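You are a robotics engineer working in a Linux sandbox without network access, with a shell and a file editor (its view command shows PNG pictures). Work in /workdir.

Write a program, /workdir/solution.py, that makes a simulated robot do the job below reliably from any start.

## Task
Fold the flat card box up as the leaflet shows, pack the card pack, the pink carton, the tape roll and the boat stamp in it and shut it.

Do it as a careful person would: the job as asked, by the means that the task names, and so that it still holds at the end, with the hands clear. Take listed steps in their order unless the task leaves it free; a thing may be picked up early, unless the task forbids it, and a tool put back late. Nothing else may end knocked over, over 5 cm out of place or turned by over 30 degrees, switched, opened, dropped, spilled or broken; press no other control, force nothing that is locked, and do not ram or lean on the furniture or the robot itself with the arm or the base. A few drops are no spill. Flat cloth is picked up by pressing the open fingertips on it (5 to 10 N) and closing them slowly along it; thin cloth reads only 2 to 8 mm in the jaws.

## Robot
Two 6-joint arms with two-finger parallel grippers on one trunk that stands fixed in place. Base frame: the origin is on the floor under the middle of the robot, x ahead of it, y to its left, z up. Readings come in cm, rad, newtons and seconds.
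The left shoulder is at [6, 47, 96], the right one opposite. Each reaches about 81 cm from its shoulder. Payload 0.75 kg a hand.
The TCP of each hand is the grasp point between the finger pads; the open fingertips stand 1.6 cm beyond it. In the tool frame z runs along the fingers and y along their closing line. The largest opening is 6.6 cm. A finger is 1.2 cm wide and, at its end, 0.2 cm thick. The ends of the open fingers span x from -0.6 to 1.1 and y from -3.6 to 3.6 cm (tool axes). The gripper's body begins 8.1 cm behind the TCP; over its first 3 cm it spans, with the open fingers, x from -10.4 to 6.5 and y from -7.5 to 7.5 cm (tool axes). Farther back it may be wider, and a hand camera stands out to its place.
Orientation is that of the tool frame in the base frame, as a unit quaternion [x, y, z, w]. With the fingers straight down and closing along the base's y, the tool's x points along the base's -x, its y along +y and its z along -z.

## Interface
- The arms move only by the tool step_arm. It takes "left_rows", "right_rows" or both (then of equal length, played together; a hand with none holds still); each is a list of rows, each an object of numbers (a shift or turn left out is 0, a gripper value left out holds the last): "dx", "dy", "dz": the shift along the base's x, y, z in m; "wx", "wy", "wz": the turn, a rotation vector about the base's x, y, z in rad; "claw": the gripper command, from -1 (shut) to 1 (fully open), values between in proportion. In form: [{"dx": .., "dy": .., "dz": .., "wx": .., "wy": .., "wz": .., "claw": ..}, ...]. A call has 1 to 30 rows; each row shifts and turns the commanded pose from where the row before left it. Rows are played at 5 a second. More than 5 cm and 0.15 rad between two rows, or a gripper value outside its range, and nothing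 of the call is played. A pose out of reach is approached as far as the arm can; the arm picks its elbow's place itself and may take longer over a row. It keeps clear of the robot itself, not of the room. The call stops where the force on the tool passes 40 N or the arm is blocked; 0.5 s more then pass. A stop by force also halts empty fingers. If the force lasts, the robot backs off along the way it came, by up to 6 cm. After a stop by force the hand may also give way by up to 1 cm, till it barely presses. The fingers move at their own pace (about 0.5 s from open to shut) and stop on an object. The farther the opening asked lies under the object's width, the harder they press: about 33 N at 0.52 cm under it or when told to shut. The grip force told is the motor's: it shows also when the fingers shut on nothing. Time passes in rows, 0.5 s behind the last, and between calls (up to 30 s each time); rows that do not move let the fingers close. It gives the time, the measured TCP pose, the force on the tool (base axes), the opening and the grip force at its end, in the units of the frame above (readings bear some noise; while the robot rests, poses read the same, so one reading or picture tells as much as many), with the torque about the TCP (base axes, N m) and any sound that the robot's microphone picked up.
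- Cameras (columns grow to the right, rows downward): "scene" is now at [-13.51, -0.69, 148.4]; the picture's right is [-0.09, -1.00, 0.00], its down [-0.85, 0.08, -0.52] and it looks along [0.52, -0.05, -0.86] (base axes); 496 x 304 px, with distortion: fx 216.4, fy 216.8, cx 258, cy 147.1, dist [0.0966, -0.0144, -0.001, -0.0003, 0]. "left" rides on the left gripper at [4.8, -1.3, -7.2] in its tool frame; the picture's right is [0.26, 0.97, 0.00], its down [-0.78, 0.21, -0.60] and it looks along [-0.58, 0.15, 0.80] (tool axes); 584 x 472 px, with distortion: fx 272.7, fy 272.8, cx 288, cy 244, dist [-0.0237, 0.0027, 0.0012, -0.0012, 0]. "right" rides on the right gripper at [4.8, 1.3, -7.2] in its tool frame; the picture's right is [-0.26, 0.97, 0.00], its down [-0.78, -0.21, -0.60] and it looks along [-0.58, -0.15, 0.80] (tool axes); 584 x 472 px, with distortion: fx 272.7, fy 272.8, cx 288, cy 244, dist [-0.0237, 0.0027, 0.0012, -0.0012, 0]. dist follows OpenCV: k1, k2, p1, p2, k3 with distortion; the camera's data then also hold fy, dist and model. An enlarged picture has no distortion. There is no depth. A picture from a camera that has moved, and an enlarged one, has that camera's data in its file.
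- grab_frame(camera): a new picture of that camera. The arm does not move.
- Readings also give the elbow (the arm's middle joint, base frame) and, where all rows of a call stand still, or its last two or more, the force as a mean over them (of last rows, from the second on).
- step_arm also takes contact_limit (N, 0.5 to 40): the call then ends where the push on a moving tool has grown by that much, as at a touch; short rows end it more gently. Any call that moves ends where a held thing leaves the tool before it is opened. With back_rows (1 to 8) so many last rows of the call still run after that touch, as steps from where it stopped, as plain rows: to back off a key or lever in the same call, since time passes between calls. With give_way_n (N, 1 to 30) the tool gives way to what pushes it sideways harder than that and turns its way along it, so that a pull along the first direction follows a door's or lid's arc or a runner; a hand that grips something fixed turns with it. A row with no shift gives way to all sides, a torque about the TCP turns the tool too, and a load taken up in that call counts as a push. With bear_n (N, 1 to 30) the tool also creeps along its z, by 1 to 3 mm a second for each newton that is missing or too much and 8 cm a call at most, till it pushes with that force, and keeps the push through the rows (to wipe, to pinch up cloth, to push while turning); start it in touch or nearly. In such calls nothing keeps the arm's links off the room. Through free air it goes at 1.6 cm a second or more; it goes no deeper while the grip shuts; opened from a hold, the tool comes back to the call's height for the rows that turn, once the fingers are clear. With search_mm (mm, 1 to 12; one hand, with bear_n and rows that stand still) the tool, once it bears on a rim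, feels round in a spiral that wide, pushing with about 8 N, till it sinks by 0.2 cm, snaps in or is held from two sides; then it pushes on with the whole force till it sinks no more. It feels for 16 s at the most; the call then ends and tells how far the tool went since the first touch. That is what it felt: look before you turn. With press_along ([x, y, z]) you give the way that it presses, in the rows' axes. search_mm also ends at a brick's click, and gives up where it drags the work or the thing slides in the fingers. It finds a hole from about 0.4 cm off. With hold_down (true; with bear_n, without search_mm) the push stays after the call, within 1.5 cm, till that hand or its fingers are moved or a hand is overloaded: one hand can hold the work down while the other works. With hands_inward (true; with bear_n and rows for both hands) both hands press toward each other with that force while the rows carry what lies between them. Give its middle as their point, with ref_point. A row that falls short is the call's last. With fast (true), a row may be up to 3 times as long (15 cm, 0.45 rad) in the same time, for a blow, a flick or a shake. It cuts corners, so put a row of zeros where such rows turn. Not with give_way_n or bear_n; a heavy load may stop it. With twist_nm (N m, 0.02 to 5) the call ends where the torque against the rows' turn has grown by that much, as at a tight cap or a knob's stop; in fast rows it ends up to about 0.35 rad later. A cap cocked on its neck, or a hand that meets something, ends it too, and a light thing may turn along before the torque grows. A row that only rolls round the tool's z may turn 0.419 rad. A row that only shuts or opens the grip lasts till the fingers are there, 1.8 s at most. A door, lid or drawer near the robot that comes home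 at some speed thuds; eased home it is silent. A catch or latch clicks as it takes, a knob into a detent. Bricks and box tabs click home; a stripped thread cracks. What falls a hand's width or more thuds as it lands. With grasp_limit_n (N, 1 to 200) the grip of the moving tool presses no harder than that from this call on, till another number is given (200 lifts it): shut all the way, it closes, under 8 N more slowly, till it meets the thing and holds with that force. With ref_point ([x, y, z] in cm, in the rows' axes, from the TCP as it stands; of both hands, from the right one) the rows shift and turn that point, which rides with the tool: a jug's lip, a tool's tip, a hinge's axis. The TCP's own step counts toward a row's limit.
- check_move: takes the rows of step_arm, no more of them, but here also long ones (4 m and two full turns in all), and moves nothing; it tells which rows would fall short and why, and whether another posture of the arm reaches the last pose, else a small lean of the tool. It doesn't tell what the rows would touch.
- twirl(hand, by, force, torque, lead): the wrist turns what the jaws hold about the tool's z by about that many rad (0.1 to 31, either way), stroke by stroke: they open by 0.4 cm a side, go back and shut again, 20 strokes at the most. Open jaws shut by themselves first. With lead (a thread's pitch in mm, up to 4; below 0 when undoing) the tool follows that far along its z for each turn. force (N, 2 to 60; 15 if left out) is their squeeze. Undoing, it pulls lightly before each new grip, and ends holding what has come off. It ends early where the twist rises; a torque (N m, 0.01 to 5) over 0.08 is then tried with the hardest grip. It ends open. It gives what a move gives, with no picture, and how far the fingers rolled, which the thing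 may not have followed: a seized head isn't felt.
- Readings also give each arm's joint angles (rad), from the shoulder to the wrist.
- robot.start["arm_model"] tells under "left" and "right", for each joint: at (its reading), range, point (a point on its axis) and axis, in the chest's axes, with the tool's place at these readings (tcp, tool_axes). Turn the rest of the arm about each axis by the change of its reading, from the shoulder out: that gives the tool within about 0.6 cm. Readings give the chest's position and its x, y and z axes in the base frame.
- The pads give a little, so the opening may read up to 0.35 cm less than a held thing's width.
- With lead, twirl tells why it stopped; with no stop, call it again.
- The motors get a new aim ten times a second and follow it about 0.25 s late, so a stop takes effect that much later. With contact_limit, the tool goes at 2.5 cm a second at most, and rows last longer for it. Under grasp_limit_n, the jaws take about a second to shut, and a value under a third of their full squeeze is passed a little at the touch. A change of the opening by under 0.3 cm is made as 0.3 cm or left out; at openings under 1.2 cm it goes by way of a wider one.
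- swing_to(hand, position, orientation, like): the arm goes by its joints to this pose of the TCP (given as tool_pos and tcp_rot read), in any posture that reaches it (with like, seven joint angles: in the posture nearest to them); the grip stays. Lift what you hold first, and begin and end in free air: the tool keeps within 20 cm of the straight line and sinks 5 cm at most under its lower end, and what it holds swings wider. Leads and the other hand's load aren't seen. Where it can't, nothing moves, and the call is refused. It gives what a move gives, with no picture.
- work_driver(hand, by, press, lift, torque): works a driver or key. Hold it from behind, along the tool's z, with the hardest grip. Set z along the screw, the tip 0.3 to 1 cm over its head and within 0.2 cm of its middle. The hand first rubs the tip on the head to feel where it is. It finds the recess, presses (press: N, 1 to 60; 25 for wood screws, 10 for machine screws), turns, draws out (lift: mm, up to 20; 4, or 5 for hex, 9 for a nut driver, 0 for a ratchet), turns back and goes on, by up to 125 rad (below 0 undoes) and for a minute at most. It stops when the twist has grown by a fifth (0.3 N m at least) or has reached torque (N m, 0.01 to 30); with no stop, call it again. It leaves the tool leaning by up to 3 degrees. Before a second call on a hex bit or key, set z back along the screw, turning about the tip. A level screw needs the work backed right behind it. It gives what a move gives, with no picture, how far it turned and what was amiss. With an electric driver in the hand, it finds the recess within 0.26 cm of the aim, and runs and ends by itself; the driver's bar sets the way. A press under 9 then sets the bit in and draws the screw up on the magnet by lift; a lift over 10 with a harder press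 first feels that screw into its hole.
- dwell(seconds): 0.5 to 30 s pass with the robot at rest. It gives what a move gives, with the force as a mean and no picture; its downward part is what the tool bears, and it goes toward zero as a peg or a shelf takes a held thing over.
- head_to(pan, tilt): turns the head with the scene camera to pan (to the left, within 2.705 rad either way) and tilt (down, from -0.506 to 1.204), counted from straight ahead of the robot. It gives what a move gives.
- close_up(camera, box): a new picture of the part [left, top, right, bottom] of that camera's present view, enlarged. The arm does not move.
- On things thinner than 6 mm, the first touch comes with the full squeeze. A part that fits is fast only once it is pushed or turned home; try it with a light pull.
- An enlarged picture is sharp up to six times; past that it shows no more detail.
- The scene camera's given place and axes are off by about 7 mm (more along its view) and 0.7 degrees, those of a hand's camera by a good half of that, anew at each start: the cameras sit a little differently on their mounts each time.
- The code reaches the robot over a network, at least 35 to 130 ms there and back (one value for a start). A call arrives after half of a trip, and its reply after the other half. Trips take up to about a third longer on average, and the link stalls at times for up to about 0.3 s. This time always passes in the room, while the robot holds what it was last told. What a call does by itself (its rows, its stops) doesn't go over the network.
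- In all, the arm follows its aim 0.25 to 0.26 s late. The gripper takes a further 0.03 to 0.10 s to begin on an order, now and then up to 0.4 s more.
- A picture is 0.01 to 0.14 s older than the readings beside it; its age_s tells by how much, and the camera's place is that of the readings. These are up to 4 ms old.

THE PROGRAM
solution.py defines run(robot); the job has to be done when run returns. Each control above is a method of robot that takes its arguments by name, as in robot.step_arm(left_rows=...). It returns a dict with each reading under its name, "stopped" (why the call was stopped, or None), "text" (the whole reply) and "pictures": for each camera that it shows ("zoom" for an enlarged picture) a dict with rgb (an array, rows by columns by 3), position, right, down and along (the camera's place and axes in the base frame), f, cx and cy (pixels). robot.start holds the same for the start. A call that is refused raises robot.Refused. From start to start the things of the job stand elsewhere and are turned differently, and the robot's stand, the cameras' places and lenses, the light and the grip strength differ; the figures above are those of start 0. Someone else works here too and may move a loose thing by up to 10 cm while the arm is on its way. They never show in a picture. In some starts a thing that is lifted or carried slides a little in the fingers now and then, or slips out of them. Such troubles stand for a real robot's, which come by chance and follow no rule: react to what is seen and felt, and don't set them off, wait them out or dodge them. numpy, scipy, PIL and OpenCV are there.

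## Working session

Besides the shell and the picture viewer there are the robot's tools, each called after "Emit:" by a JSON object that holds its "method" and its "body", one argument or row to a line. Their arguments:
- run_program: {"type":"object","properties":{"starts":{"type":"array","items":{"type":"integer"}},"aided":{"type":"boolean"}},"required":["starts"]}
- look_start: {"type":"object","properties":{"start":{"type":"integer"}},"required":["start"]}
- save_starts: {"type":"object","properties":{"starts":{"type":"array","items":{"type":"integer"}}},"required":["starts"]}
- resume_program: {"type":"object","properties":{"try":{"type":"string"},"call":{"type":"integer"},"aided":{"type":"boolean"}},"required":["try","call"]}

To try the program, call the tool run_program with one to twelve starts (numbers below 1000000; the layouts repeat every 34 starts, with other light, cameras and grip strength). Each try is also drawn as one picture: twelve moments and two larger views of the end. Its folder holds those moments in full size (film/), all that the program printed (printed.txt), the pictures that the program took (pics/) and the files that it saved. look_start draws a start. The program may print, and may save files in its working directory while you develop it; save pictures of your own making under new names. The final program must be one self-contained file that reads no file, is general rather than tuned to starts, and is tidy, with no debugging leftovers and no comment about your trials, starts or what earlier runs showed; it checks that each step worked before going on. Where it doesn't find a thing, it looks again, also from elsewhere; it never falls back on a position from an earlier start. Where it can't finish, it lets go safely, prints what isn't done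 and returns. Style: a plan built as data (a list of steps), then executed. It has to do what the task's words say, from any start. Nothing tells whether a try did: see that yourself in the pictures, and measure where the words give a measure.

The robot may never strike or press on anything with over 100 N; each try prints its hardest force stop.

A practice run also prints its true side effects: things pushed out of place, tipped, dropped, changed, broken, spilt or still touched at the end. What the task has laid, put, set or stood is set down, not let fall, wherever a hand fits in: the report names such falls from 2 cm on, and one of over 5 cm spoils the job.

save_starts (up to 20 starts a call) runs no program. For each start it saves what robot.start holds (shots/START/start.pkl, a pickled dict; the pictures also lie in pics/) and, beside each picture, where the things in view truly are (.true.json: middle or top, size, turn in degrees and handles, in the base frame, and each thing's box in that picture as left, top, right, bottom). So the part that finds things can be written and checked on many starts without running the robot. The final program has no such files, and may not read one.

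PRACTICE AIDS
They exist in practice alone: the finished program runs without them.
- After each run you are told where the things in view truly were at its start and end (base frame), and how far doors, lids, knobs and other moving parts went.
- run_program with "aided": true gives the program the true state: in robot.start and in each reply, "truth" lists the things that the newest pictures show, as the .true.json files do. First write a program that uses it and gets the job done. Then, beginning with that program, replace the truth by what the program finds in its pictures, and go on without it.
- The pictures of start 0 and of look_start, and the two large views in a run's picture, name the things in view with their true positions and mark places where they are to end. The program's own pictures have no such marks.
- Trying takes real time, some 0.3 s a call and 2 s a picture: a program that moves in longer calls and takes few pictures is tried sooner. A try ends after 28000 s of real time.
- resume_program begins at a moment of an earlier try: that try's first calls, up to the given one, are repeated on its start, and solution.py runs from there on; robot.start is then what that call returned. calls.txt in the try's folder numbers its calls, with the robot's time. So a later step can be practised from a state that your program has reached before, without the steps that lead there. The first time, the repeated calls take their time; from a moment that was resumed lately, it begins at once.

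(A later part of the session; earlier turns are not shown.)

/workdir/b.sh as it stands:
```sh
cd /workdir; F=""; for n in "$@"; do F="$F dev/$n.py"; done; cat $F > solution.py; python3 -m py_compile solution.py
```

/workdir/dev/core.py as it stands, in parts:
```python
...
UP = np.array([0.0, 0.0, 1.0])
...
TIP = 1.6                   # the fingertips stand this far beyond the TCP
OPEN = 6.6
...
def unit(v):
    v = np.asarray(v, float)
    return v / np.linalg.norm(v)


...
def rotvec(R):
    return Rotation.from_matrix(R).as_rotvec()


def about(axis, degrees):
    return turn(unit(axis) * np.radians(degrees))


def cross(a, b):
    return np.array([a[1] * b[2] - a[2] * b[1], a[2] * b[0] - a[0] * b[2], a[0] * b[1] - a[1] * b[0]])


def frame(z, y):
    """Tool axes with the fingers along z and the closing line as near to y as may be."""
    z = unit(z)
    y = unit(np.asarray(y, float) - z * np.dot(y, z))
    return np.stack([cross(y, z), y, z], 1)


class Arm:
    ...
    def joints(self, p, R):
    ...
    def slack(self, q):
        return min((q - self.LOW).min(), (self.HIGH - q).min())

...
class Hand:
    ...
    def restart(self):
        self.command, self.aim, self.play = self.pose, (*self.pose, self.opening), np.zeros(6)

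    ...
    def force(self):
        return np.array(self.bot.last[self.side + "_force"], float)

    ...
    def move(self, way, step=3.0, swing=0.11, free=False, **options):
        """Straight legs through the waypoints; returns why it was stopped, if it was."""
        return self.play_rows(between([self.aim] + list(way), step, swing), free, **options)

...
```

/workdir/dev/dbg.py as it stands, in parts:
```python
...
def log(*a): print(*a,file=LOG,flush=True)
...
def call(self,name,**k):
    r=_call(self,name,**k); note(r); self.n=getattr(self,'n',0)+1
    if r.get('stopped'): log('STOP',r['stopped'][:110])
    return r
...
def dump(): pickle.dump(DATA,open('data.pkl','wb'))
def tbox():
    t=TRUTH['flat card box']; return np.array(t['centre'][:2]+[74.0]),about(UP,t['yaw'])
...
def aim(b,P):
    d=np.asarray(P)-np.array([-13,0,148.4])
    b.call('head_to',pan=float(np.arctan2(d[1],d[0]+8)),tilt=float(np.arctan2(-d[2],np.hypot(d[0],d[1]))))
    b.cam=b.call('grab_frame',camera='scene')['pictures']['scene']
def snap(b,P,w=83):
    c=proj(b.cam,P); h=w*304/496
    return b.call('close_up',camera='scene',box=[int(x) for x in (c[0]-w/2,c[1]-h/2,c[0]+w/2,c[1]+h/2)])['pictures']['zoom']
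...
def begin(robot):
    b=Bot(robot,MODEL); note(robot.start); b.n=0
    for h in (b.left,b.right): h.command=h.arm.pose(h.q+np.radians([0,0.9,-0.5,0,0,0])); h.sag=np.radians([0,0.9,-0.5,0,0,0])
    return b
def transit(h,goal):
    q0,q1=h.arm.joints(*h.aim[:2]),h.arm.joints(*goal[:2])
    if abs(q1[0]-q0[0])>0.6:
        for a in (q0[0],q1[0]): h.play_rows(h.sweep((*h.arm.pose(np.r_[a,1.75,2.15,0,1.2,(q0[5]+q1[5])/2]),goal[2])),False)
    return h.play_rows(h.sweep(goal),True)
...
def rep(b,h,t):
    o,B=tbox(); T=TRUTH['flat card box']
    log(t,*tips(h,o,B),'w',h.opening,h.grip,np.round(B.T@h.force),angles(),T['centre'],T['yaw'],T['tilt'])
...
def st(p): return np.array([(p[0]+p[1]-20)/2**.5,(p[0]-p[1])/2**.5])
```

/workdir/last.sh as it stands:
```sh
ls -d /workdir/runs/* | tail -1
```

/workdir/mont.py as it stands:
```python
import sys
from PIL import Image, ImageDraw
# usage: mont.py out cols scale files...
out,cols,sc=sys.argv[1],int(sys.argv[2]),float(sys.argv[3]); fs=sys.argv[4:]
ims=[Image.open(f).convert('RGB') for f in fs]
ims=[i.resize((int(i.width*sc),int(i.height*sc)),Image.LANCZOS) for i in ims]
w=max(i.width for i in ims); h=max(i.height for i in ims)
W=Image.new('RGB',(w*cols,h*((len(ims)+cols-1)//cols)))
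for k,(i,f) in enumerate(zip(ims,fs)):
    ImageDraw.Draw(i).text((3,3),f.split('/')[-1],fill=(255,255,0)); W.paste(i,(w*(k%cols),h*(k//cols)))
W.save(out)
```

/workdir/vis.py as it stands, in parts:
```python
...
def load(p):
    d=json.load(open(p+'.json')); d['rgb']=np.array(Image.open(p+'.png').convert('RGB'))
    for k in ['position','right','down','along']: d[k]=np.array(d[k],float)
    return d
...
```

```bash
cd /workdir; cat > dev/x.py <<'E'
def tilted(closing,lean):
    R=frame(-UP,closing); a=np.linalg.norm(lean)
    return about(cross(UP,lean),a)@R if a>0 else R
def at(P,R,w=0,side=0): return (P-R@[0,side*w/2,TIP],R,w)
Z=np.zeros(3)
def rawrows(h,poses,**k):
    rows=[]
    for (p,R,w),(p1,R1,w1) in zip(poses,poses[1:]):
        rows.append(dict(zip(("dx","dy","dz","wx","wy","wz"),map(float,np.r_[(p1-p)/100,rotvec(R1@R.T)])),claw=float(np.clip(2*w1/OPEN-1,-1,1))))
    r=h.bot.call('step_arm',**{h.side+'_rows':rows},**k); h.restart(); return r
def raw(h,shifts,**k):
    r=h.bot.call('step_arm',**{h.side+'_rows':[dict(zip(('dx','dy','dz'),map(float,np.asarray(s)/100))) for s in shifts]},**k); h.restart(); return r
def hover(h,P,R,w,side=0):
    transit(h,at(P+UP*7,R,w,side)); h.move([at(P+UP*3,R,w,side)],free=True); h.move([at(P+UP*1,R,w,side)],1,free=True)
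def run(robot):
    try: go(robot)
    finally: dump()
DOWN=[0,0,-1]
E
cat > dev/e13.py <<'E'
FLAPS={'left side':((-8.65,0),(-1,0),4.33),'right side':((8.65,0),(1,0),4.33),'left lid wing':((-8.21,18),(-1,0),3.49),'right lid wing':((8.21,18),(1,0),3.49),'lid flap':((0,23.25),(0,1),3.45)}
def pinch(b,h,name,top=24,F=14,N=15,drag=0.05,pre=0.3,rate=1.5,r0=-2.5):
    b.call('grab_frame',camera='scene'); o,B=tbox(); c,E,Ln=FLAPS[name]; c=o+B[:,:2]@c; E=B[:,:2]@E; A=cross(E,UP); th0=TRUTH[name]['now']
    R0=frame(-UP,E); R1=frame(-UP,-E)
    R0=min((R0,R1),key=lambda R:abs(h.arm.joints(c,R)[5]-1.0))
    def pose(d,z,roll,w,claw=None):
        Q=about(A,roll); R=Q@R0
        return (c-E*d+UP*z+Q@E*w/2-TIP*R[:,2],R,w if claw is None else claw)
    edge=Ln*np.cos(np.radians(th0)); W=min(6.6,edge+2.2); d=W-1-edge
    def say(t):
        p,R=h.pose; y=R[:,1]*np.sign(R[:,1]@E); tp=p+R[:,2]*TIP; f=lambda x:np.array([(x-c)@E,x[2]-74])
        log('  ',t,f(tp+y*h.opening/2),f(tp-y*h.opening/2),h.opening,h.grip,np.round([h.force@E,h.force[2]]),TRUTH[name]['now'],round((tbox()[0]-o)@E,1))
    log(name,th0,dict(F=F,N=N,drag=drag,pre=pre,rate=rate,r0=r0))
    transit(h,pose(d,7,r0,W)); h.move([pose(d,3,r0,W)],free=True); h.move([pose(d,1,r0,W)],1,free=True)
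    raw(h,[Z]*6,bear_n=N,press_along=DOWN)
    w=d+edge; P=[pose(d,0,r0,W)]+[pose(d+pre*t,0,r0,W+(w-W)*t,w-1) for t in (.25,.5,.75,1,1,1,1)]
    rawrows(h,P,bear_n=N,press_along=DOWN,grasp_limit_n=F); say('sq')
    w=h.opening; last=r0
    for roll in (8,top):
        P=[pose(d+drag*min(t-r0,15),0,t,w,w-1.5) for t in np.linspace(last,roll,int((roll-last)/rate)+1)]
        rawrows(h,P,bear_n=N,press_along=DOWN); say('r%d'%roll); last=roll
        if h.grip<3: break
    p,R=h.pose; w=h.opening
    h.move([(p+UP*1,R,w+0.5),(p+UP*2,R,w+1),(p+UP*7,R,w+1)],grasp_limit_n=200,free=True); log('   set',TRUTH[name]['now'])
    return TRUTH[name]['now']
def go(robot):
    b=begin(robot); L=b.left; o,B=tbox(); aim(b,o)
    pinch(b,L,'right side',drag=0,pre=0.3)
    pinch(b,L,'left side',drag=0.05)
    pinch(b,L,'right lid wing',drag=0.05,F=20,N=20)
    pinch(b,L,'left lid wing',drag=0,F=20,N=20)
    pinch(b,L,'left side',drag=0.0,top=38)
E
./b.sh core dbg x e13
```

```text
(no output)
```

Emit:
{"method": "run_program", "body": {
  "starts": [1,7],
  "aided": true
}}

```text
start 1: the program ran to its end; ended at 74 s after 44 calls; force stops 0; side effects: none; picture: runs/024_start1/film.png
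truly, at the start (base frame, cm): flat card box middle [37.4, 11.7, 74.1], turned -44.0 degrees; card pack middle [59.2, -4.0, 75.7], turned -43.0 degrees; flat card box inside top [37.5, 11.8, 74.3], turned -44.0 degrees; pink carton middle [65.4, -10.5, 75.7], turned -54.0 degrees; tape roll middle [52.0, -10.2, 75.7], turned 133.0 degrees; boat stamp middle [57.8, -16.4, 75.7], turned -37.0 degrees; flat card box right front ear middle [38.8, -2.3, 74.1], turned to -0.0 degrees (shut 90.0, open 0.0); flat card box left front ear middle [23.4, 12.8, 74.1], turned to -0.0 degrees (shut 90.0, open 0.0); flat card box front wall middle [31.3, 5.4, 74.1], turned to -0.0 degrees (shut 90.0, open 0.0); flat card box wall top middle [29.5, 3.6, 74.1], turned to -0.0 degrees (shut 90.0, open 0.0); flat card box inner wall middle [27.8, 1.9, 74.1], turned to 0.0 degrees (shut 90.0, open 0.0); flat card box left side middle [29.7, 19.3, 74.1], turned to 0.0 degrees (shut 90.0, open 0.0); flat card box left back ear middle [35.8, 25.5, 74.1], turned to 0.0 degrees (shut 90.0, open 0.0); flat card box right side middle [45.2, 4.2, 74.1], turned to 0.0 degrees (shut 90.0, open 0.0); flat card box back wall middle [43.6, 18.0, 74.1], turned to -0.0 degrees (shut 90.0, open 0.0); goods board middle [58.0, -10.0, 74.4], turned -47.0 degrees
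truly, at the end (base frame, cm): flat card box middle [38.6, 10.5, 74.1], turned -37.0 degrees; card pack middle [59.2, -4.0, 75.7], turned -43.0 degrees; flat card box inside top [38.7, 10.7, 74.3], turned -37.0 degrees; pink carton middle [65.4, -10.5, 75.7], turned -54.0 degrees; tape roll middle [52.0, -10.2, 75.7], turned 133.0 degrees; boat stamp middle [57.8, -16.4, 75.7], turned -37.0 degrees; flat card box left side middle [29.9, 17.0, 74.3], turned to 3.7 degrees (shut 90.0, open 0.0); flat card box left back ear middle [35.2, 24.0, 74.3], turned to 0.2 degrees (shut 90.0, open 0.0); flat card box left front ear middle [24.5, 9.7, 74.3], turned to 0.0 degrees (shut 90.0, open 0.0); flat card box back wall middle [43.9, 17.6, 74.2], turned to 0.0 degrees (shut 90.0, open 0.0); flat card box front wall middle [33.3, 3.4, 74.2], turned to 0.3 degrees (shut 90.0, open 0.0); flat card box wall top middle [31.8, 1.4, 74.2], turned to -0.0 degrees (shut 90.0, open 0.0); flat card box left lid wing middle [41.2, 30.3, 74.3], turned to 5.9 degrees (shut 90.0, open 0.0); flat card box inner wall middle [30.4, -0.5, 74.2], turned to -0.0 degrees (shut 90.0, open 0.0); flat card box lid middle [48.8, 24.2, 74.2], turned to -0.0 degrees (shut 90.0, open 0.0); flat card box right side middle [47.3, 4.0, 74.2], turned to 0.4 degrees (shut 90.0, open 0.0)
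truly, parts that move: flat card box right front ear turns from 90 (shut) to 0 (open) degrees: -0 at the start, -0 to -0 on the way, 0 at the end; flat card box left front ear turns from 90 (shut) to 0 (open) degrees: -0 at the start, -0 to -0 on the way, 0 at the end; flat card box front wall turns from 90 (shut) to 0 (open) degrees: -0 at the start, -0 to 0.4 on the way, 0.3 at the end; flat card box wall top turns from 90 (shut) to 0 (open) degrees: -0 at the start, -0 to -0 on the way, -0 at the end; flat card box inner wall turns from 90 (shut) to 0 (open) degrees: 0 at the start, 0 to 0 on the way, -0 at the end; flat card box left side turns from 90 (shut) to 0 (open) degrees: 0 at the start, 0 to 13.6 on the way, 3.7 at the end; flat card box left back ear turns from 90 (shut) to 0 (open) degrees: 0 at the start, 0 to 0.2 on the way, 0.2 at the end; flat card box right side turns from 90 (shut) to 0 (open) degrees: 0 at the start, 0 to 2 on the way, 0.4 at the end

start 7: the program ran to its end; ended at 77 s after 46 calls; force stops 1, the hardest at 40 N; side effects: none; picture: runs/024_start7/film.png
truly, at the start (base frame, cm): flat card box middle [33.6, 13.1, 74.1], turned -50.0 degrees; card pack middle [57.0, -3.7, 75.7], turned -38.0 degrees; flat card box inside top [33.8, 13.2, 74.3], turned -50.0 degrees; pink carton middle [63.7, -9.8, 75.7], turned -49.0 degrees; tape roll middle [50.3, -10.4, 75.7], turned 138.0 degrees; boat stamp middle [56.5, -16.1, 75.7], turned -32.0 degrees; flat card box front wall middle [26.8, 7.5, 74.1], turned to -0.0 degrees (shut 90.0, open 0.0); flat card box back wall middle [40.5, 18.7, 74.1], turned to -0.0 degrees (shut 90.0, open 0.0); flat card box left side middle [26.8, 21.5, 74.1], turned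 to 0.0 degrees (shut 90.0, open 0.0); flat card box wall top middle [24.9, 5.9, 74.1], turned to -0.0 degrees (shut 90.0, open 0.0); flat card box right side middle [40.5, 4.8, 74.1], turned to 0.0 degrees (shut 90.0, open 0.0); flat card box right front ear middle [33.5, -1.0, 74.1], turned to -0.0 degrees (shut 90.0, open 0.0); flat card box inner wall middle [23.0, 4.4, 74.1], turned to 0.0 degrees (shut 90.0, open 0.0); flat card box left front ear middle [19.8, 15.7, 74.1], turned to -0.0 degrees (shut 90.0, open 0.0); flat card box left back ear middle [33.5, 27.0, 74.1], turned to 0.0 degrees (shut 90.0, open 0.0); flat card box right back ear middle [47.3, 10.4, 74.1], turned to 0.0 degrees (shut 90.0, open 0.0)
truly, at the end (base frame, cm): flat card box middle [35.6, 10.4, 74.1], turned -47.0 degrees; card pack middle [57.0, -3.7, 75.7], turned -38.0 degrees; flat card box inside top [35.7, 10.5, 74.3], turned -47.0 degrees; pink carton middle [63.7, -9.8, 75.7], turned -49.0 degrees; tape roll middle [50.3, -10.4, 75.7], turned 138.0 degrees; boat stamp middle [56.5, -16.1, 75.7], turned -32.0 degrees; flat card box left side middle [28.4, 18.2, 74.9], turned to 20.4 degrees (shut 90.0, open 0.0); flat card box left front ear middle [21.7, 12.1, 74.9], turned to -0.0 degrees (shut 90.0, open 0.0); flat card box left back ear middle [34.8, 24.1, 74.9], turned to 0.1 degrees (shut 90.0, open 0.0); flat card box front wall middle [29.1, 4.4, 74.2], turned to 0.3 degrees (shut 90.0, open 0.0); flat card box back wall middle [42.1, 16.3, 74.2], turned to 0.0 degrees (shut 90.0, open 0.0); flat card box wall top middle [27.3, 2.7, 74.2], turned to 0.0 degrees (shut 90.0, open 0.0); flat card box inner wall middle [25.5, 1.0, 74.2], turned to -0.0 degrees (shut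 90.0, open 0.0); flat card box left lid wing middle [41.8, 29.3, 74.4], turned to 7.5 degrees (shut 90.0, open 0.0); flat card box lid middle [48.2, 22.0, 74.2], turned to -0.0 degrees (shut 90.0, open 0.0); flat card box right side middle [42.9, 2.4, 74.2], turned to 0.3 degrees (shut 90.0, open 0.0)
truly, parts that move: flat card box front wall turns from 90 (shut) to 0 (open) degrees: -0 at the start, -0 to 0.4 on the way, 0.3 at the end; flat card box back wall turns from 90 (shut) to 0 (open) degrees: -0 at the start, -0.4 to 0.2 on the way, 0 at the end; flat card box left side turns from 90 (shut) to 0 (open) degrees: 0 at the start, 0 to 50.1 on the way, 20.4 at the end; flat card box wall top turns from 90 (shut) to 0 (open) degrees: -0 at the start, -0 to -0 on the way, 0 at the end; flat card box right side turns from 90 (shut) to 0 (open) degrees: 0 at the start, 0 to 14.4 on the way, 0.3 at the end; flat card box right front ear turns from 90 (shut) to 0 (open) degrees: -0 at the start, -0 to 0.3 on the way, 0.3 at the end; flat card box inner wall turns from 90 (shut) to 0 (open) degrees: 0 at the start, 0 to 0 on the way, -0 at the end; flat card box left front ear turns from 90 (shut) to 0 (open) degrees: -0 at the start, -0 to -0 on the way, -0 at the end
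```

```bash
cd /workdir; cat runs/024*/log.txt | cut -c1-260
```

```text
right side 0.0 {'F': 14, 'N': 15, 'drag': 0, 'pre': 0.3, 'rate': 1.5, 'r0': -2.5}
   sq [5.18 0.18] [-0.26  0.15] 5.44 13.1 [16. 12.] 2.0 0.7
   r8 [4.02 0.88] [0.08 0.21] 3.99 1.2 [ 2. 16.] 0.2 0.9
   set 0.2
left side 0.0 {'F': 14, 'N': 15, 'drag': 0.05, 'pre': 0.3, 'rate': 1.5, 'r0': -2.5}
   sq [ 3.68 -0.  ] [-1.16  0.23] 4.85 9.0 [ 8. 14.] 0.4 -0.1
   r8 [2.21 0.62] [-1.01  0.17] 3.25 0.1 [10. 21.] 0.9 -0.4
   set 0.9
right lid wing 0.0 {'F': 20, 'N': 20, 'drag': 0.05, 'pre': 0.3, 'rate': 1.5, 'r0': -2.5}
   sq [3.68 0.16] [-0.31  0.16] 3.99 7.4 [-3. 21.] 1.3 0.1
   r8 [2.99 0.65] [0.42 0.13] 2.62 0.1 [ 6. 19.] 0.2 0.0
   set 0.4
left lid wing 0.2 {'F': 20, 'N': 20, 'drag': 0, 'pre': 0.3, 'rate': 1.5, 'r0': -2.5}
   sq [ 3.09 -0.08] [-1.27  0.15] 4.37 15.0 [11. 18.] 0.2 -0.2
   r8 [3.01 0.7 ] [-1.15  0.17] 4.2 15.9 [10. 17.] 13.5 -0.2
   r24 [1.65 1.29] [-0.84  0.23] 2.71 0.1 [ 6. 20.] 5.9 -0.2
   set 5.9
left side 0.8 {'F': 14, 'N': 15, 'drag': 0.0, 'pre': 0.3, 'rate': 1.5, 'r0': -2.5}
   sq [ 3.73 -0.03] [-1.15  0.23] 4.89 9.6 [10. 16.] 0.9 -0.2
   r8 [3.59 0.87] [-1.12  0.22] 4.75 12.9 [10. 15.] 13.6 -0.3
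   r38 [1.98 2.06] [-0.49  0.11] 3.15 0.1 [ 9. 17.] 3.1 -0.5
   set 3.7
right side 0.0 {'F': 14, 'N': 15, 'drag': 0, 'pre': 0.3, 'rate': 1.5, 'r0': -2.5}
   sq [4.64 0.24] [-0.6   0.34] 5.24 12.2 [13. 12.] 1.3 0.3
   r8 [4.51 1.21] [-0.6   0.37] 5.18 11.7 [ 9. 12.] 14.4 0.3
   r24 [3.41 2.03] [0.05 0.45] 3.72 0.0 [-0. 17.] 0.2 0.9
   set 0.2
left side 0.1 {'F': 14, 'N': 15, 'drag': 0.05, 'pre': 0.3, 'rate': 1.5, 'r0': -2.5}
   sq [3.85 0.11] [-1.13  0.33] 4.99 12.8 [ 9. 21.] 1.3 -0.4
   r8 [3.35 1.05] [-1.51  0.36] 4.9 12.9 [12. 15.] 13.8 -0.7
   r24 [2.04 1.77] [-1.03  0.37] 3.38 0.1 [ 6. 10.] 7.5 -1.3
   set 7.5
right lid wing 0.0 {'F': 20, 'N': 20, 'drag': 0.05, 'pre': 0.3, 'rate': 1.5, 'r0': -2.5}
   sq [3.91 0.31] [-0.21  0.29] 4.12 10.0 [-9. 20.] 3.1 0.6
   r8 [2.97 0.86] [0.3  0.32] 2.73 0.1 [11. 17.] 0.2 0.4
   set 0.4
left lid wing 0.5 {'F': 20, 'N': 20, 'drag': 0, 'pre': 0.3, 'rate': 1.5, 'r0': -2.5}
   sq [2.99 0.04] [-1.2   0.28] 4.19 13.1 [11. 24.] 1.1 -0.2
   r8 [2.81 0.8 ] [-1.28  0.31] 4.12 19.3 [12. 20.] 13.7 -0.3
STOP stopped in row 9 (left hand): the force on the tool passed its limit at 40 N (the readings are from after the 
   r24 [2.27 1.33] [-0.76  0.33] 3.19 0.0 [-6.  3.] 7.5 -0.6
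   set 7.5
left side 7.7 {'F': 14, 'N': 15, 'drag': 0.0, 'pre': 0.3, 'rate': 1.5, 'r0': -2.5}
   sq [3.98 0.12] [-0.85  0.34] 4.84 10.3 [10. 20.] 8.3 -0.1
   r8 [3.76 0.98] [-0.82  0.37] 4.62 11.0 [ 5. 15.] 20.4 -0.3
   r38 [2.7  2.85] [-0.41  0.39] 3.97 11.8 [12. 17.] 50.1 -0.4
   set 20.4
```

```bash
cd /workdir; python3 - <<'E'
s=open('dev/e13.py').read()
s=s.replace("for roll in (8,top):","for roll in (top,):")
s=s[:s.index("def go")]+'''def go(robot):
    b=begin(robot); L=b.left; o,B=tbox(); aim(b,o)
    pinch(b,L,'left side',drag=0.0,rate=7,top=38,F=16,N=18,pre=0.5)
    pinch(b,L,'left lid wing',drag=0,F=18,N=18,rate=7,top=38,pre=0.5)
    pinch(b,L,'right side',drag=0.0,pre=1.2,rate=7,top=38,F=16,N=18)
    pinch(b,L,'left side',drag=0.0,rate=7,top=38,F=16,N=18,pre=0.5)
'''
open('dev/e13.py','w').write(s)
E
./b.sh core dbg x e13
```

```text
(no output)
```

Emit:
{"method": "run_program", "body": {
  "starts": [1,7],
  "aided": true
}}

```text
start 1: the program crashed; ended at 29 s after 19 calls; force stops 0; side effects: none; picture: runs/025_start1/film.png
truly, at the start (base frame, cm): flat card box middle [37.4, 11.7, 74.1], turned -44.0 degrees; card pack middle [59.2, -4.0, 75.7], turned -43.0 degrees; flat card box inside top [37.5, 11.8, 74.3], turned -44.0 degrees; pink carton middle [65.4, -10.5, 75.7], turned -54.0 degrees; tape roll middle [52.0, -10.2, 75.7], turned 133.0 degrees; boat stamp middle [57.8, -16.4, 75.7], turned -37.0 degrees; flat card box right front ear middle [38.8, -2.3, 74.1], turned to -0.0 degrees (shut 90.0, open 0.0); flat card box left front ear middle [23.4, 12.8, 74.1], turned to -0.0 degrees (shut 90.0, open 0.0); flat card box front wall middle [31.3, 5.4, 74.1], turned to -0.0 degrees (shut 90.0, open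 0.0); flat card box wall top middle [29.5, 3.6, 74.1], turned to -0.0 degrees (shut 90.0, open 0.0); flat card box inner wall middle [27.8, 1.9, 74.1], turned to 0.0 degrees (shut 90.0, open 0.0); flat card box left side middle [29.7, 19.3, 74.1], turned to 0.0 degrees (shut 90.0, open 0.0); flat card box left back ear middle [35.8, 25.5, 74.1], turned to 0.0 degrees (shut 90.0, open 0.0); flat card box right side middle [45.2, 4.2, 74.1], turned to 0.0 degrees (shut 90.0, open 0.0); flat card box back wall middle [43.6, 18.0, 74.1], turned to -0.0 degrees (shut 90.0, open 0.0); goods board middle [58.0, -10.0, 74.4], turned -47.0 degrees
truly, at the end (base frame, cm): flat card box middle [38.9, 10.5, 74.2], turned -44.0 degrees; card pack middle [59.2, -4.0, 75.7], turned -43.0 degrees; flat card box inside top [39.1, 10.6, 74.3], turned -44.0 degrees; pink carton middle [65.4, -10.5, 75.7], turned -54.0 degrees; tape roll middle [52.0, -10.2, 75.7], turned 133.0 degrees; boat stamp middle [57.8, -16.4, 75.7], turned -37.0 degrees; flat card box left lid wing middle [43.9, 29.8, 74.4], turned to 8.4 degrees (shut 90.0, open 0.0); flat card box lid middle [50.8, 22.8, 74.2], turned to 0.1 degrees (shut 90.0, open 0.0); flat card box left back ear middle [37.2, 24.2, 74.2], turned to 0.3 degrees (shut 90.0, open 0.0); flat card box lid flap middle [56.2, 28.5, 74.2], turned to 0.5 degrees (shut 90.0, open 0.0); flat card box back wall middle [45.0, 16.8, 74.2], turned to -0.2 degrees (shut 90.0, open 0.0); flat card box right lid wing middle [58.0, 16.3, 74.2], turned to 0.1 degrees (shut 90.0, open 0.0); flat card box left side middle [31.1, 17.9, 74.2], turned to 0.2 degrees (shut 90.0, open 0.0); flat card box right back ear middle [52.8, 9.3, 74.2], turned to 0.0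 degrees (shut 90.0, open 0.0); card box leaflet middle [68.4, 41.3, 87.3], turned -41.0 degrees; flat card box right side middle [46.8, 3.0, 74.2], turned to -0.0 degrees (shut 90.0, open 0.0)
truly, parts that move: flat card box right front ear turns from 90 (shut) to 0 (open) degrees: -0 at the start, -0 to -0 on the way, -0 at the end; flat card box left front ear turns from 90 (shut) to 0 (open) degrees: -0 at the start, -0 to 0.1 on the way, 0.1 at the end; flat card box front wall turns from 90 (shut) to 0 (open) degrees: -0 at the start, -0 to 0.6 on the way, 0.5 at the end; flat card box wall top turns from 90 (shut) to 0 (open) degrees: -0 at the start, -0 to -0 on the way, 0 at the end; flat card box inner wall turns from 90 (shut) to 0 (open) degrees: 0 at the start, 0 to 0 on the way, 0 at the end; flat card box left side turns from 90 (shut) to 0 (open) degrees: 0 at the start, 0 to 0.2 on the way, 0.2 at the end; flat card box left back ear turns from 90 (shut) to 0 (open) degrees: 0 at the start, 0 to 0.3 on the way, 0.3 at the end; flat card box right side turns from 90 (shut) to 0 (open) degrees: 0 at the start, 0 to 0 on the way, -0 at the end
Traceback (most recent call last):
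  File "solution.py", line 258, in run
    try: go(robot)
         ~~^^^^^^^
  File "solution.py", line 290, in go
    pinch(b,L,'right side',drag=0.0,pre=1.2,rate=7,top=38,F=16,N=18)
    ~~~~~^^^^^^^^^^^^^^^^^^^^^^^^^^^^^^^^^^^^^^^^^^^^^^^^^^^^^^^^^^^
  File "solution.py", line 274, in pinch
    transit(h,pose(d,7,r0,W)); h.move([pose(d,3,r0,W)],free=True); h.move([pose(d,1,r0,W)],1,free=True)
    ~~~~~~~^^^^^^^^^^^^^^^^^^
  File "solution.py", line 232, in transit
    return h.play_rows(h.sweep(goal),True)
           ~~~~~~~~~~~^^^^^^^^^^^^^^^^^^^^
  File "solution.py", line 240, in pr
    s=_pr(self,*a,**k); rec(self.bot,'',hand=self.side,stop=s); return s
  File "solution.py", line 152, in play_rows
    raise Trouble(f"the {self.side} arm can't get to {np.round(p)}")
<run_path>.Trouble: the left arm can't get to [47.  5. 82.]

start 7: the program crashed; ended at 38 s after 25 calls; force stops 0; side effects: order box is still touched; picture: runs/025_start7/film.png
truly, at the start (base frame, cm): flat card box middle [33.6, 13.1, 74.1], turned -50.0 degrees; card pack middle [57.0, -3.7, 75.7], turned -38.0 degrees; flat card box inside top [33.8, 13.2, 74.3], turned -50.0 degrees; pink carton middle [63.7, -9.8, 75.7], turned -49.0 degrees; tape roll middle [50.3, -10.4, 75.7], turned 138.0 degrees; boat stamp middle [56.5, -16.1, 75.7], turned -32.0 degrees; flat card box front wall middle [26.8, 7.5, 74.1], turned to -0.0 degrees (shut 90.0, open 0.0); flat card box back wall middle [40.5, 18.7, 74.1], turned to -0.0 degrees (shut 90.0, open 0.0); flat card box left side middle [26.8, 21.5, 74.1], turned to 0.0 degrees (shut 90.0, open 0.0); flat card box wall top middle [24.9, 5.9, 74.1], turned to -0.0 degrees (shut 90.0, open 0.0); flat card box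 right side middle [40.5, 4.8, 74.1], turned to 0.0 degrees (shut 90.0, open 0.0); flat card box right front ear middle [33.5, -1.0, 74.1], turned to -0.0 degrees (shut 90.0, open 0.0); flat card box inner wall middle [23.0, 4.4, 74.1], turned to 0.0 degrees (shut 90.0, open 0.0); flat card box left front ear middle [19.8, 15.7, 74.1], turned to -0.0 degrees (shut 90.0, open 0.0); flat card box left back ear middle [33.5, 27.0, 74.1], turned to 0.0 degrees (shut 90.0, open 0.0); flat card box right back ear middle [47.3, 10.4, 74.1], turned to 0.0 degrees (shut 90.0, open 0.0)
truly, at the end (base frame, cm): flat card box middle [34.5, 12.5, 74.1], turned -52.0 degrees; card pack middle [57.0, -3.7, 75.7], turned -38.0 degrees; flat card box inside top [34.7, 12.6, 74.3], turned -52.0 degrees; pink carton middle [63.7, -9.8, 75.7], turned -49.0 degrees; tape roll middle [50.3, -10.4, 75.7], turned 138.0 degrees; boat stamp middle [56.5, -16.1, 75.7], turned -32.0 degrees; flat card box right side middle [41.2, 4.1, 74.4], turned to 5.7 degrees (shut 90.0, open 0.0); flat card box right front ear middle [34.1, -1.5, 74.4], turned to 0.2 degrees (shut 90.0, open 0.0); flat card box right back ear middle [48.1, 9.5, 74.4], turned to 0.7 degrees (shut 90.0, open 0.0); flat card box front wall middle [27.6, 7.1, 74.2], turned to 0.5 degrees (shut 90.0, open 0.0); flat card box back wall middle [41.5, 18.0, 74.2], turned to 0.2 degrees (shut 90.0, open 0.0); flat card box wall top middle [25.7, 5.5, 74.2], turned to -0.0 degrees (shut 90.0, open 0.0); flat card box inner wall middle [23.7, 4.0, 74.2], turned to -0.0 degrees (shut 90.0, open 0.0); flat card box right lid wing middle [54.3, 15.6, 74.2], turned to 0.0 degrees (shut 90.0, open 0.0); flat card box left side middle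 [27.9, 21.0, 74.3], turned to 5.0 degrees (shut 90.0, open 0.0); flat card box lid middle [48.0, 23.1, 74.2], turned to -0.1 degrees (shut 90.0, open 0.0)
truly, parts that move: flat card box front wall turns from 90 (shut) to 0 (open) degrees: -0 at the start, -0 to 0.5 on the way, 0.5 at the end; flat card box back wall turns from 90 (shut) to 0 (open) degrees: -0 at the start, -0.1 to 0.2 on the way, 0.2 at the end; flat card box left side turns from 90 (shut) to 0 (open) degrees: 0 at the start, 0 to 5 on the way, 5 at the end; flat card box wall top turns from 90 (shut) to 0 (open) degrees: -0 at the start, -0 to -0 on the way, -0 at the end; flat card box right side turns from 90 (shut) to 0 (open) degrees: 0 at the start, 0 to 5.7 on the way, 5.7 at the end; flat card box right front ear turns from 90 (shut) to 0 (open) degrees: -0 at the start, -0 to 0.2 on the way, 0.2 at the end; flat card box inner wall turns from 90 (shut) to 0 (open) degrees: 0 at the start, 0 to 0 on the way, -0 at the end; flat card box left front ear turns from 90 (shut) to 0 (open) degrees: -0 at the start, -0 to -0 on the way, -0 at the end
Traceback (most recent call last):
  File "solution.py", line 258, in run
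    try: go(robot)
         ~~^^^^^^^
  File "solution.py", line 290, in go
    pinch(b,L,'right side',drag=0.0,pre=1.2,rate=7,top=38,F=16,N=18)
    ~~~~~^^^^^^^^^^^^^^^^^^^^^^^^^^^^^^^^^^^^^^^^^^^^^^^^^^^^^^^^^^^
  File "solution.py", line 284, in pinch
    h.move([(p+UP*1,R,w+0.5),(p+UP*2,R,w+1),(p+UP*7,R,w+1)],grasp_limit_n=200,free=True); log('   set',TRUTH[name]['now'])
    ~~~~~~^^^^^^^^^^^^^^^^^^^^^^^^^^^^^^^^^^^^^^^^^^^^^^^^^^^^^^^^^^^^^^^^^^^^^^^^^^^^^^
  File "solution.py", line 173, in move
    return self.play_rows(between([self.aim] + list(way), step, swing), free, **options)
           ~~~~~~~~~~~~~~^^^^^^^^^^^^^^^^^^^^^^^^^^^^^^^^^^^^^^^^^^^^^^^^^^^^^^^^^^^^^^^
  File "solution.py", line 240, in pr
    s=_pr(self,*a,**k); rec(self.bot,'',hand=self.side,stop=s); return s
  File "solution.py", line 152, in play_rows
    raise Trouble(f"the {self.side} arm can't get to {np.round(p)}")
<run_path>.Trouble: the left arm can't get to [39.  6. 78.]
```

```bash
cd /workdir; cat runs/025*/log.txt | cut -c1-260
```

```text
left side 0.0 {'F': 16, 'N': 18, 'drag': 0.0, 'pre': 0.5, 'rate': 7, 'r0': -2.5}
   sq [ 3.62 -0.07] [-1.33  0.2 ] 4.96 9.6 [11. 19.] 0.1 -0.3
   r38 [1.66 2.17] [-0.99  0.17] 3.32 0.0 [ 4. 15.] 0.2 0.0
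   set 0.2
left lid wing 0.0 {'F': 18, 'N': 18, 'drag': 0, 'pre': 0.5, 'rate': 7, 'r0': -2.5}
   sq [ 2.04 -0.1 ] [-1.9   0.13] 3.95 6.6 [15. 26.] 0.5 -1.1
   r38 [0.45 1.76] [-1.45  0.34] 2.37 0.1 [ 7. 10.] 8.2 -1.6
   set 8.4
right side -0.0 {'F': 16, 'N': 18, 'drag': 0.0, 'pre': 1.2, 'rate': 7, 'r0': -2.5}
left side 0.0 {'F': 16, 'N': 18, 'drag': 0.0, 'pre': 0.5, 'rate': 7, 'r0': -2.5}
   sq [4.1  0.15] [-1.16  0.37] 5.27 14.5 [ 9. 16.] 0.9 -0.1
   r38 [2.2  2.79] [-0.86  0.42] 3.88 0.1 [6. 6.] 4.9 -0.2
   set 4.9
left lid wing 0.0 {'F': 18, 'N': 18, 'drag': 0, 'pre': 0.5, 'rate': 7, 'r0': -2.5}
   sq [3.11 0.06] [-1.34  0.29] 4.46 17.6 [11. 18.] 0.9 -0.2
   r38 [1.41 2.15] [-0.89  0.37] 2.91 0.1 [6. 9.] 13.2 -0.4
   set 13.2
right side 0.2 {'F': 16, 'N': 18, 'drag': 0.0, 'pre': 1.2, 'rate': 7, 'r0': -2.5}
   sq [4.04 0.34] [-0.86  0.32] 4.9 10.7 [-3. 18.] 1.2 -0.3
   r38 [2.32 2.51] [-0.28  0.49] 3.29 0.0 [-2. 18.] 5.7 0.1
```

```bash
cd /workdir; cat >> dev/x.py <<'E'
def fromst(s,t): return np.array([10+(s+t)/2**.5,10+(s-t)/2**.5,74])
def best(h,p,Rs): return max(Rs,key=lambda R:h.arm.slack(h.arm.joints(p-TIP*R[:,2],R)))
def flip(R): return R*[-1,-1,1]
def radial(h,P): d=h.arm.shoulder-P; d[2]=0; return d
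def presspose(h,P):
    d=radial(h,P); r=np.linalg.norm(d); d=unit(d); a=np.clip((r-52)*2.5,0,40)
    return tilted(cross(d,UP),d*a)
def shifts(S): return [dict(zip(('dx','dy','dz'),map(float,np.asarray(s)/100))) for s in S]
def drag(b,goal,yaw,pts={'left':(-2,15),'right':(3,-2)}):
    for k in range(4):
        b.call('grab_frame',camera='scene'); o,B=tbox(); y0=TRUTH['flat card box']['yaw']; log('drag',st(o),y0)
        if np.linalg.norm(o-goal)<1.5 and abs(y0-yaw)<5: break
        rows={}
        for h in (b.left,b.right):
            uv=pts[h.side]; P=o+B[:,:2]@uv; R=presspose(h,P)
            if k==0: hover(h,P+UP*.3,R,0)
            n=14; path=[o+(goal-o)*t+about(UP,y0+(yaw-y0)*t)[:,:2]@uv for t in np.linspace(0,1,n+1)]
            rows[h.side+'_rows']=shifts(np.diff(path,axis=0))
        if k==0: b.call('step_arm',left_rows=shifts([Z]*8),right_rows=shifts([Z]*8),bear_n=6,press_along=DOWN)
        b.call('step_arm',**rows,bear_n=6,press_along=DOWN)
        for h in (b.left,b.right): h.restart(); rep(b,h,h.side)
    for h in (b.left,b.right):
        p,R=h.pose; h.move([(p+UP*8,R,0)],free=True)
E
cat > dev/e14.py <<'E'
def go(robot):
    b=begin(robot); L,H=b.left,b.right; o,B=tbox(); aim(b,o-[5,5,0])
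    drag(b,fromst(5,18),-55)
    transit(L,(np.array([28,42,100.]),L.pose[1],6.6))
    b.call('grab_frame',camera='scene'); o,B=tbox(); snap(b,o,160); log(st(o),b.n)
    U,V=B[:,0],B[:,1]; E=U; A=cross(E,UP); c=o+E*8.65+V*-4.9+UP*.14
    R0=frame(-UP,-E)
    def pose(c,th,s,w,off=0):
        Q=about(A,th-90); R=Q@R0
        return (c+Q@UP*s+Q@E*off-TIP*R[:,2],R,w)
    log(R0[:,0]@V,H.arm.joints(*pose(c,45,1,0)[:2]),H.arm.joints(*pose(c,140,1,0)[:2]))
    e=45
    transit(H,pose(c+UP*5,e,5,6.6,2.3)); H.move([pose(c,e,5,6.6,2.3)],free=True); H.move([pose(c,e,4,6.6,2.3)],1,free=True); rep(b,H,'before')
    b.call('grab_frame',camera='right')
    H.move([pose(c,e,2,6.6,2.3)],1); rep(b,H,'in');b.call('grab_frame',camera='right')
    H.move([pose(c,e,1.2,2,0.5),pose(c,e,1.2,0),pose(c,e,1.2,0),pose(c,e,1.2,0)],0.4); rep(b,H,'shut');b.call('grab_frame',camera='right'); snap(b,c,120)
    c=c+V*7; H.move([pose(c,e+10,1.2,0)],1); rep(b,H,'moved')
    last=e+10
    for top in (90,115,138):
        H.move([pose(c,t,1.1,0) for t in np.linspace(last,top,6)]); rep(b,H,'at %d'%top); snap(b,c,120)
        last=max(45,0.62*(top-15))
        H.move([pose(c,t,1.1,0) for t in np.linspace(top,last,6)]); rep(b,H,'back')
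        H.move([pose(c,last,1.1,2.5)]*3); rep(b,H,'open')
        H.move([pose(c,last,1.1,0)]*3)
E
./b.sh core dbg x e14
```

```text
(no output)
```

Emit:
{"method": "run_program", "body": {
  "starts": [1],
  "aided": true
}}

```text
start 1: the program crashed; ended at 29 s after 18 calls; force stops 0; side effects: order box is still touched; picture: runs/026_start1/film.png
truly, at the start (base frame, cm): flat card box middle [37.4, 11.7, 74.1], turned -44.0 degrees; card pack middle [59.2, -4.0, 75.7], turned -43.0 degrees; flat card box inside top [37.5, 11.8, 74.3], turned -44.0 degrees; pink carton middle [65.4, -10.5, 75.7], turned -54.0 degrees; tape roll middle [52.0, -10.2, 75.7], turned 133.0 degrees; boat stamp middle [57.8, -16.4, 75.7], turned -37.0 degrees; flat card box right front ear middle [38.8, -2.3, 74.1], turned to -0.0 degrees (shut 90.0, open 0.0); flat card box left front ear middle [23.4, 12.8, 74.1], turned to -0.0 degrees (shut 90.0, open 0.0); flat card box front wall middle [31.3, 5.4, 74.1], turned to -0.0 degrees (shut 90.0, open 0.0); flat card box wall top middle [29.5, 3.6, 74.1], turned to -0.0 degrees (shut 90.0, open 0.0); flat card box inner wall middle [27.8, 1.9, 74.1], turned to 0.0 degrees (shut 90.0, open 0.0); flat card box left side middle [29.7, 19.3, 74.1], turned to 0.0 degrees (shut 90.0, open 0.0); flat card box left back ear middle [35.8, 25.5, 74.1], turned to 0.0 degrees (shut 90.0, open 0.0); flat card box right side middle [45.2, 4.2, 74.1], turned to 0.0 degrees (shut 90.0, open 0.0); flat card box back wall middle [43.6, 18.0, 74.1], turned to -0.0 degrees (shut 90.0, open 0.0); goods board middle [58.0, -10.0, 74.4], turned -47.0 degrees
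truly, at the end (base frame, cm): flat card box middle [28.6, 0.4, 74.1], turned -49.0 degrees; card pack middle [59.2, -4.0, 75.7], turned -43.0 degrees; flat card box inside top [28.7, 0.5, 74.3], turned -49.0 degrees; pink carton middle [65.4, -10.5, 75.7], turned -54.0 degrees; tape roll middle [52.0, -10.2, 75.7], turned 133.0 degrees; boat stamp middle [57.8, -16.4, 75.7], turned -37.0 degrees; flat card box front wall middle [21.9, -5.4, 74.1], turned to 0.0 degrees (shut 90.0, open 0.0); flat card box wall top middle [20.1, -7.0, 74.2], turned to 0.0 degrees (shut 90.0, open 0.0); flat card box inner wall middle [18.2, -8.6, 74.2], turned to 0.0 degrees (shut 90.0, open 0.0); flat card box back wall middle [35.3, 6.2, 74.1], turned to -0.0 degrees (shut 90.0, open 0.0); flat card box right side middle [35.7, -7.8, 74.2], turned to 0.5 degrees (shut 90.0, open 0.0); flat card box right front ear middle [28.9, -13.7, 74.2], turned to 0.0 degrees (shut 90.0, open 0.0); flat card box lid middle [41.6, 11.6, 74.2], turned to 0.0 degrees (shut 90.0, open 0.0); flat card box left side middle [21.5, 8.6, 74.2], turned to 0.4 degrees (shut 90.0, open 0.0); flat card box left front ear middle [14.7, 2.6, 74.2], turned to 0.1 degrees (shut 90.0, open 0.0); flat card box left back ear middle [28.2, 14.3, 74.2], turned to 0.4 degrees (shut 90.0, open 0.0)
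truly, parts that move: flat card box right front ear turns from 90 (shut) to 0 (open) degrees: -0 at the start, -0 to -0 on the way, 0 at the end; flat card box left front ear turns from 90 (shut) to 0 (open) degrees: -0 at the start, -0 to 0.1 on the way, 0.1 at the end; flat card box front wall turns from 90 (shut) to 0 (open) degrees: -0 at the start, -0 to -0 on the way, 0 at the end; flat card box wall top turns from 90 (shut) to 0 (open) degrees: -0 at the start, -0 to -0 on the way, 0 at the end; flat card box inner wall turns from 90 (shut) to 0 (open) degrees: 0 at the start, 0 to 0 on the way, 0 at the end; flat card box left side turns from 90 (shut) to 0 (open) degrees: 0 at the start, 0 to 0.4 on the way, 0.4 at the end; flat card box left back ear turns from 90 (shut) to 0 (open) degrees: 0 at the start, 0 to 0.4 on the way, 0.4 at the end; flat card box right side turns from 90 (shut) to 0 (open) degrees: 0 at the start, 0 to 0.5 on the way, 0.5 at the end
Traceback (most recent call last):
  File "solution.py", line 258, in run
    try: go(robot)
         ~~^^^^^^^
  File "solution.py", line 286, in go
    drag(b,fromst(5,18),-55)
    ~~~~^^^^^^^^^^^^^^^^^^^^
  File "solution.py", line 283, in drag
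    p,R=h.pose; h.move([(p+UP*8,R,0)],free=True)
                ~~~~~~^^^^^^^^^^^^^^^^^^^^^^^^^^
  File "solution.py", line 173, in move
    return self.play_rows(between([self.aim] + list(way), step, swing), free, **options)
           ~~~~~~~~~~~~~~^^^^^^^^^^^^^^^^^^^^^^^^^^^^^^^^^^^^^^^^^^^^^^^^^^^^^^^^^^^^^^^
  File "solution.py", line 240, in pr
    s=_pr(self,*a,**k); rec(self.bot,'',hand=self.side,stop=s); return s
  File "solution.py", line 152, in play_rows
    raise Trouble(f"the {self.side} arm can't get to {np.round(p)}")
<run_path>.Trouble: the right arm can't get to [30. -4. 79.]
```

```bash
cd /workdir; cat $(./last.sh)/log.txt | cut -c1-260
```

```text
drag [20.58 18.17] -44.0
left [-1.65 13.71  0.19] [-1.65 13.71  0.19] w 0.0 18.5 [-8.  3.  7.] {} [28.9, 1.8, 74.1] -50.0 0
right [ 4.03 -1.88  0.39] [ 4.03 -1.88  0.39] w 0.0 18.7 [-1. 20. -0.] {} [28.9, 1.8, 74.1] -50.0 0
drag [ 7.57 19.16] -50.0
left [-1.72 12.91  0.21] [-1.72 12.91  0.21] w 0.0 18.8 [-9.  5. 10.] {} [28.5, 0.7, 74.1] -50.0 0
right [ 4.15 -0.97  1.11] [ 4.15 -0.97  1.11] w 0.0 18.5 [ 6. 28. 11.] {} [28.5, 0.7, 74.1] -50.0 0
drag [ 6.51 19.66] -50.0
STOP stopped in row 4 (right hand): the arm was blocked (hand on the robot's body); the commanded pose is now the m
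left [-1.74 12.87  0.19] [-1.74 12.87  0.19] w 0.0 19.1 [-5. -0. -0.] {} [28.6, 0.5, 74.1] -49.0 0
right [ 3.98 -0.94  1.15] [ 3.98 -0.94  1.15] w 0.0 19.7 [-1.  3. -2.] {} [28.6, 0.5, 74.1] -49.0 0
drag [ 6.43 19.87] -49.0
left [-1.6  12.88  0.18] [-1.6  12.88  0.18] w 0.0 19.0 [ 0.  4. 12.] {} [28.6, 0.4, 74.1] -49.0 0
right [ 4.11 -0.79  1.29] [ 4.11 -0.79  1.29] w 0.0 18.6 [7. 7. 8.] {} [28.6, 0.4, 74.1] -49.0 0
```

```bash
cd /workdir; python3 mont.py tmp/a.png 2 1.5 runs/026_start1/film/0[5-7]* runs/026_start1/film/11*; python3 - <<'E'
import pickle,numpy as np
for r in pickle.load(open('/workdir/runs/026_start1/data.pkl','rb'))[-2:]: print(r['right_tool_pos'],r['right_elbow'],r['right_joint angles'])
E
```

```text
[37.39, 7.51, 76.47] [19.7, -23.21, 109.4] [1.049, 0.92, 0.0, 1.194, 0.0, 0.517, 0.017]
[30.05, -3.99, 76.54] [15.2, -27.6, 117.8] [1.127, 0.583, 0.0, 2.0, -2.037, 0.183, 2.477]
```

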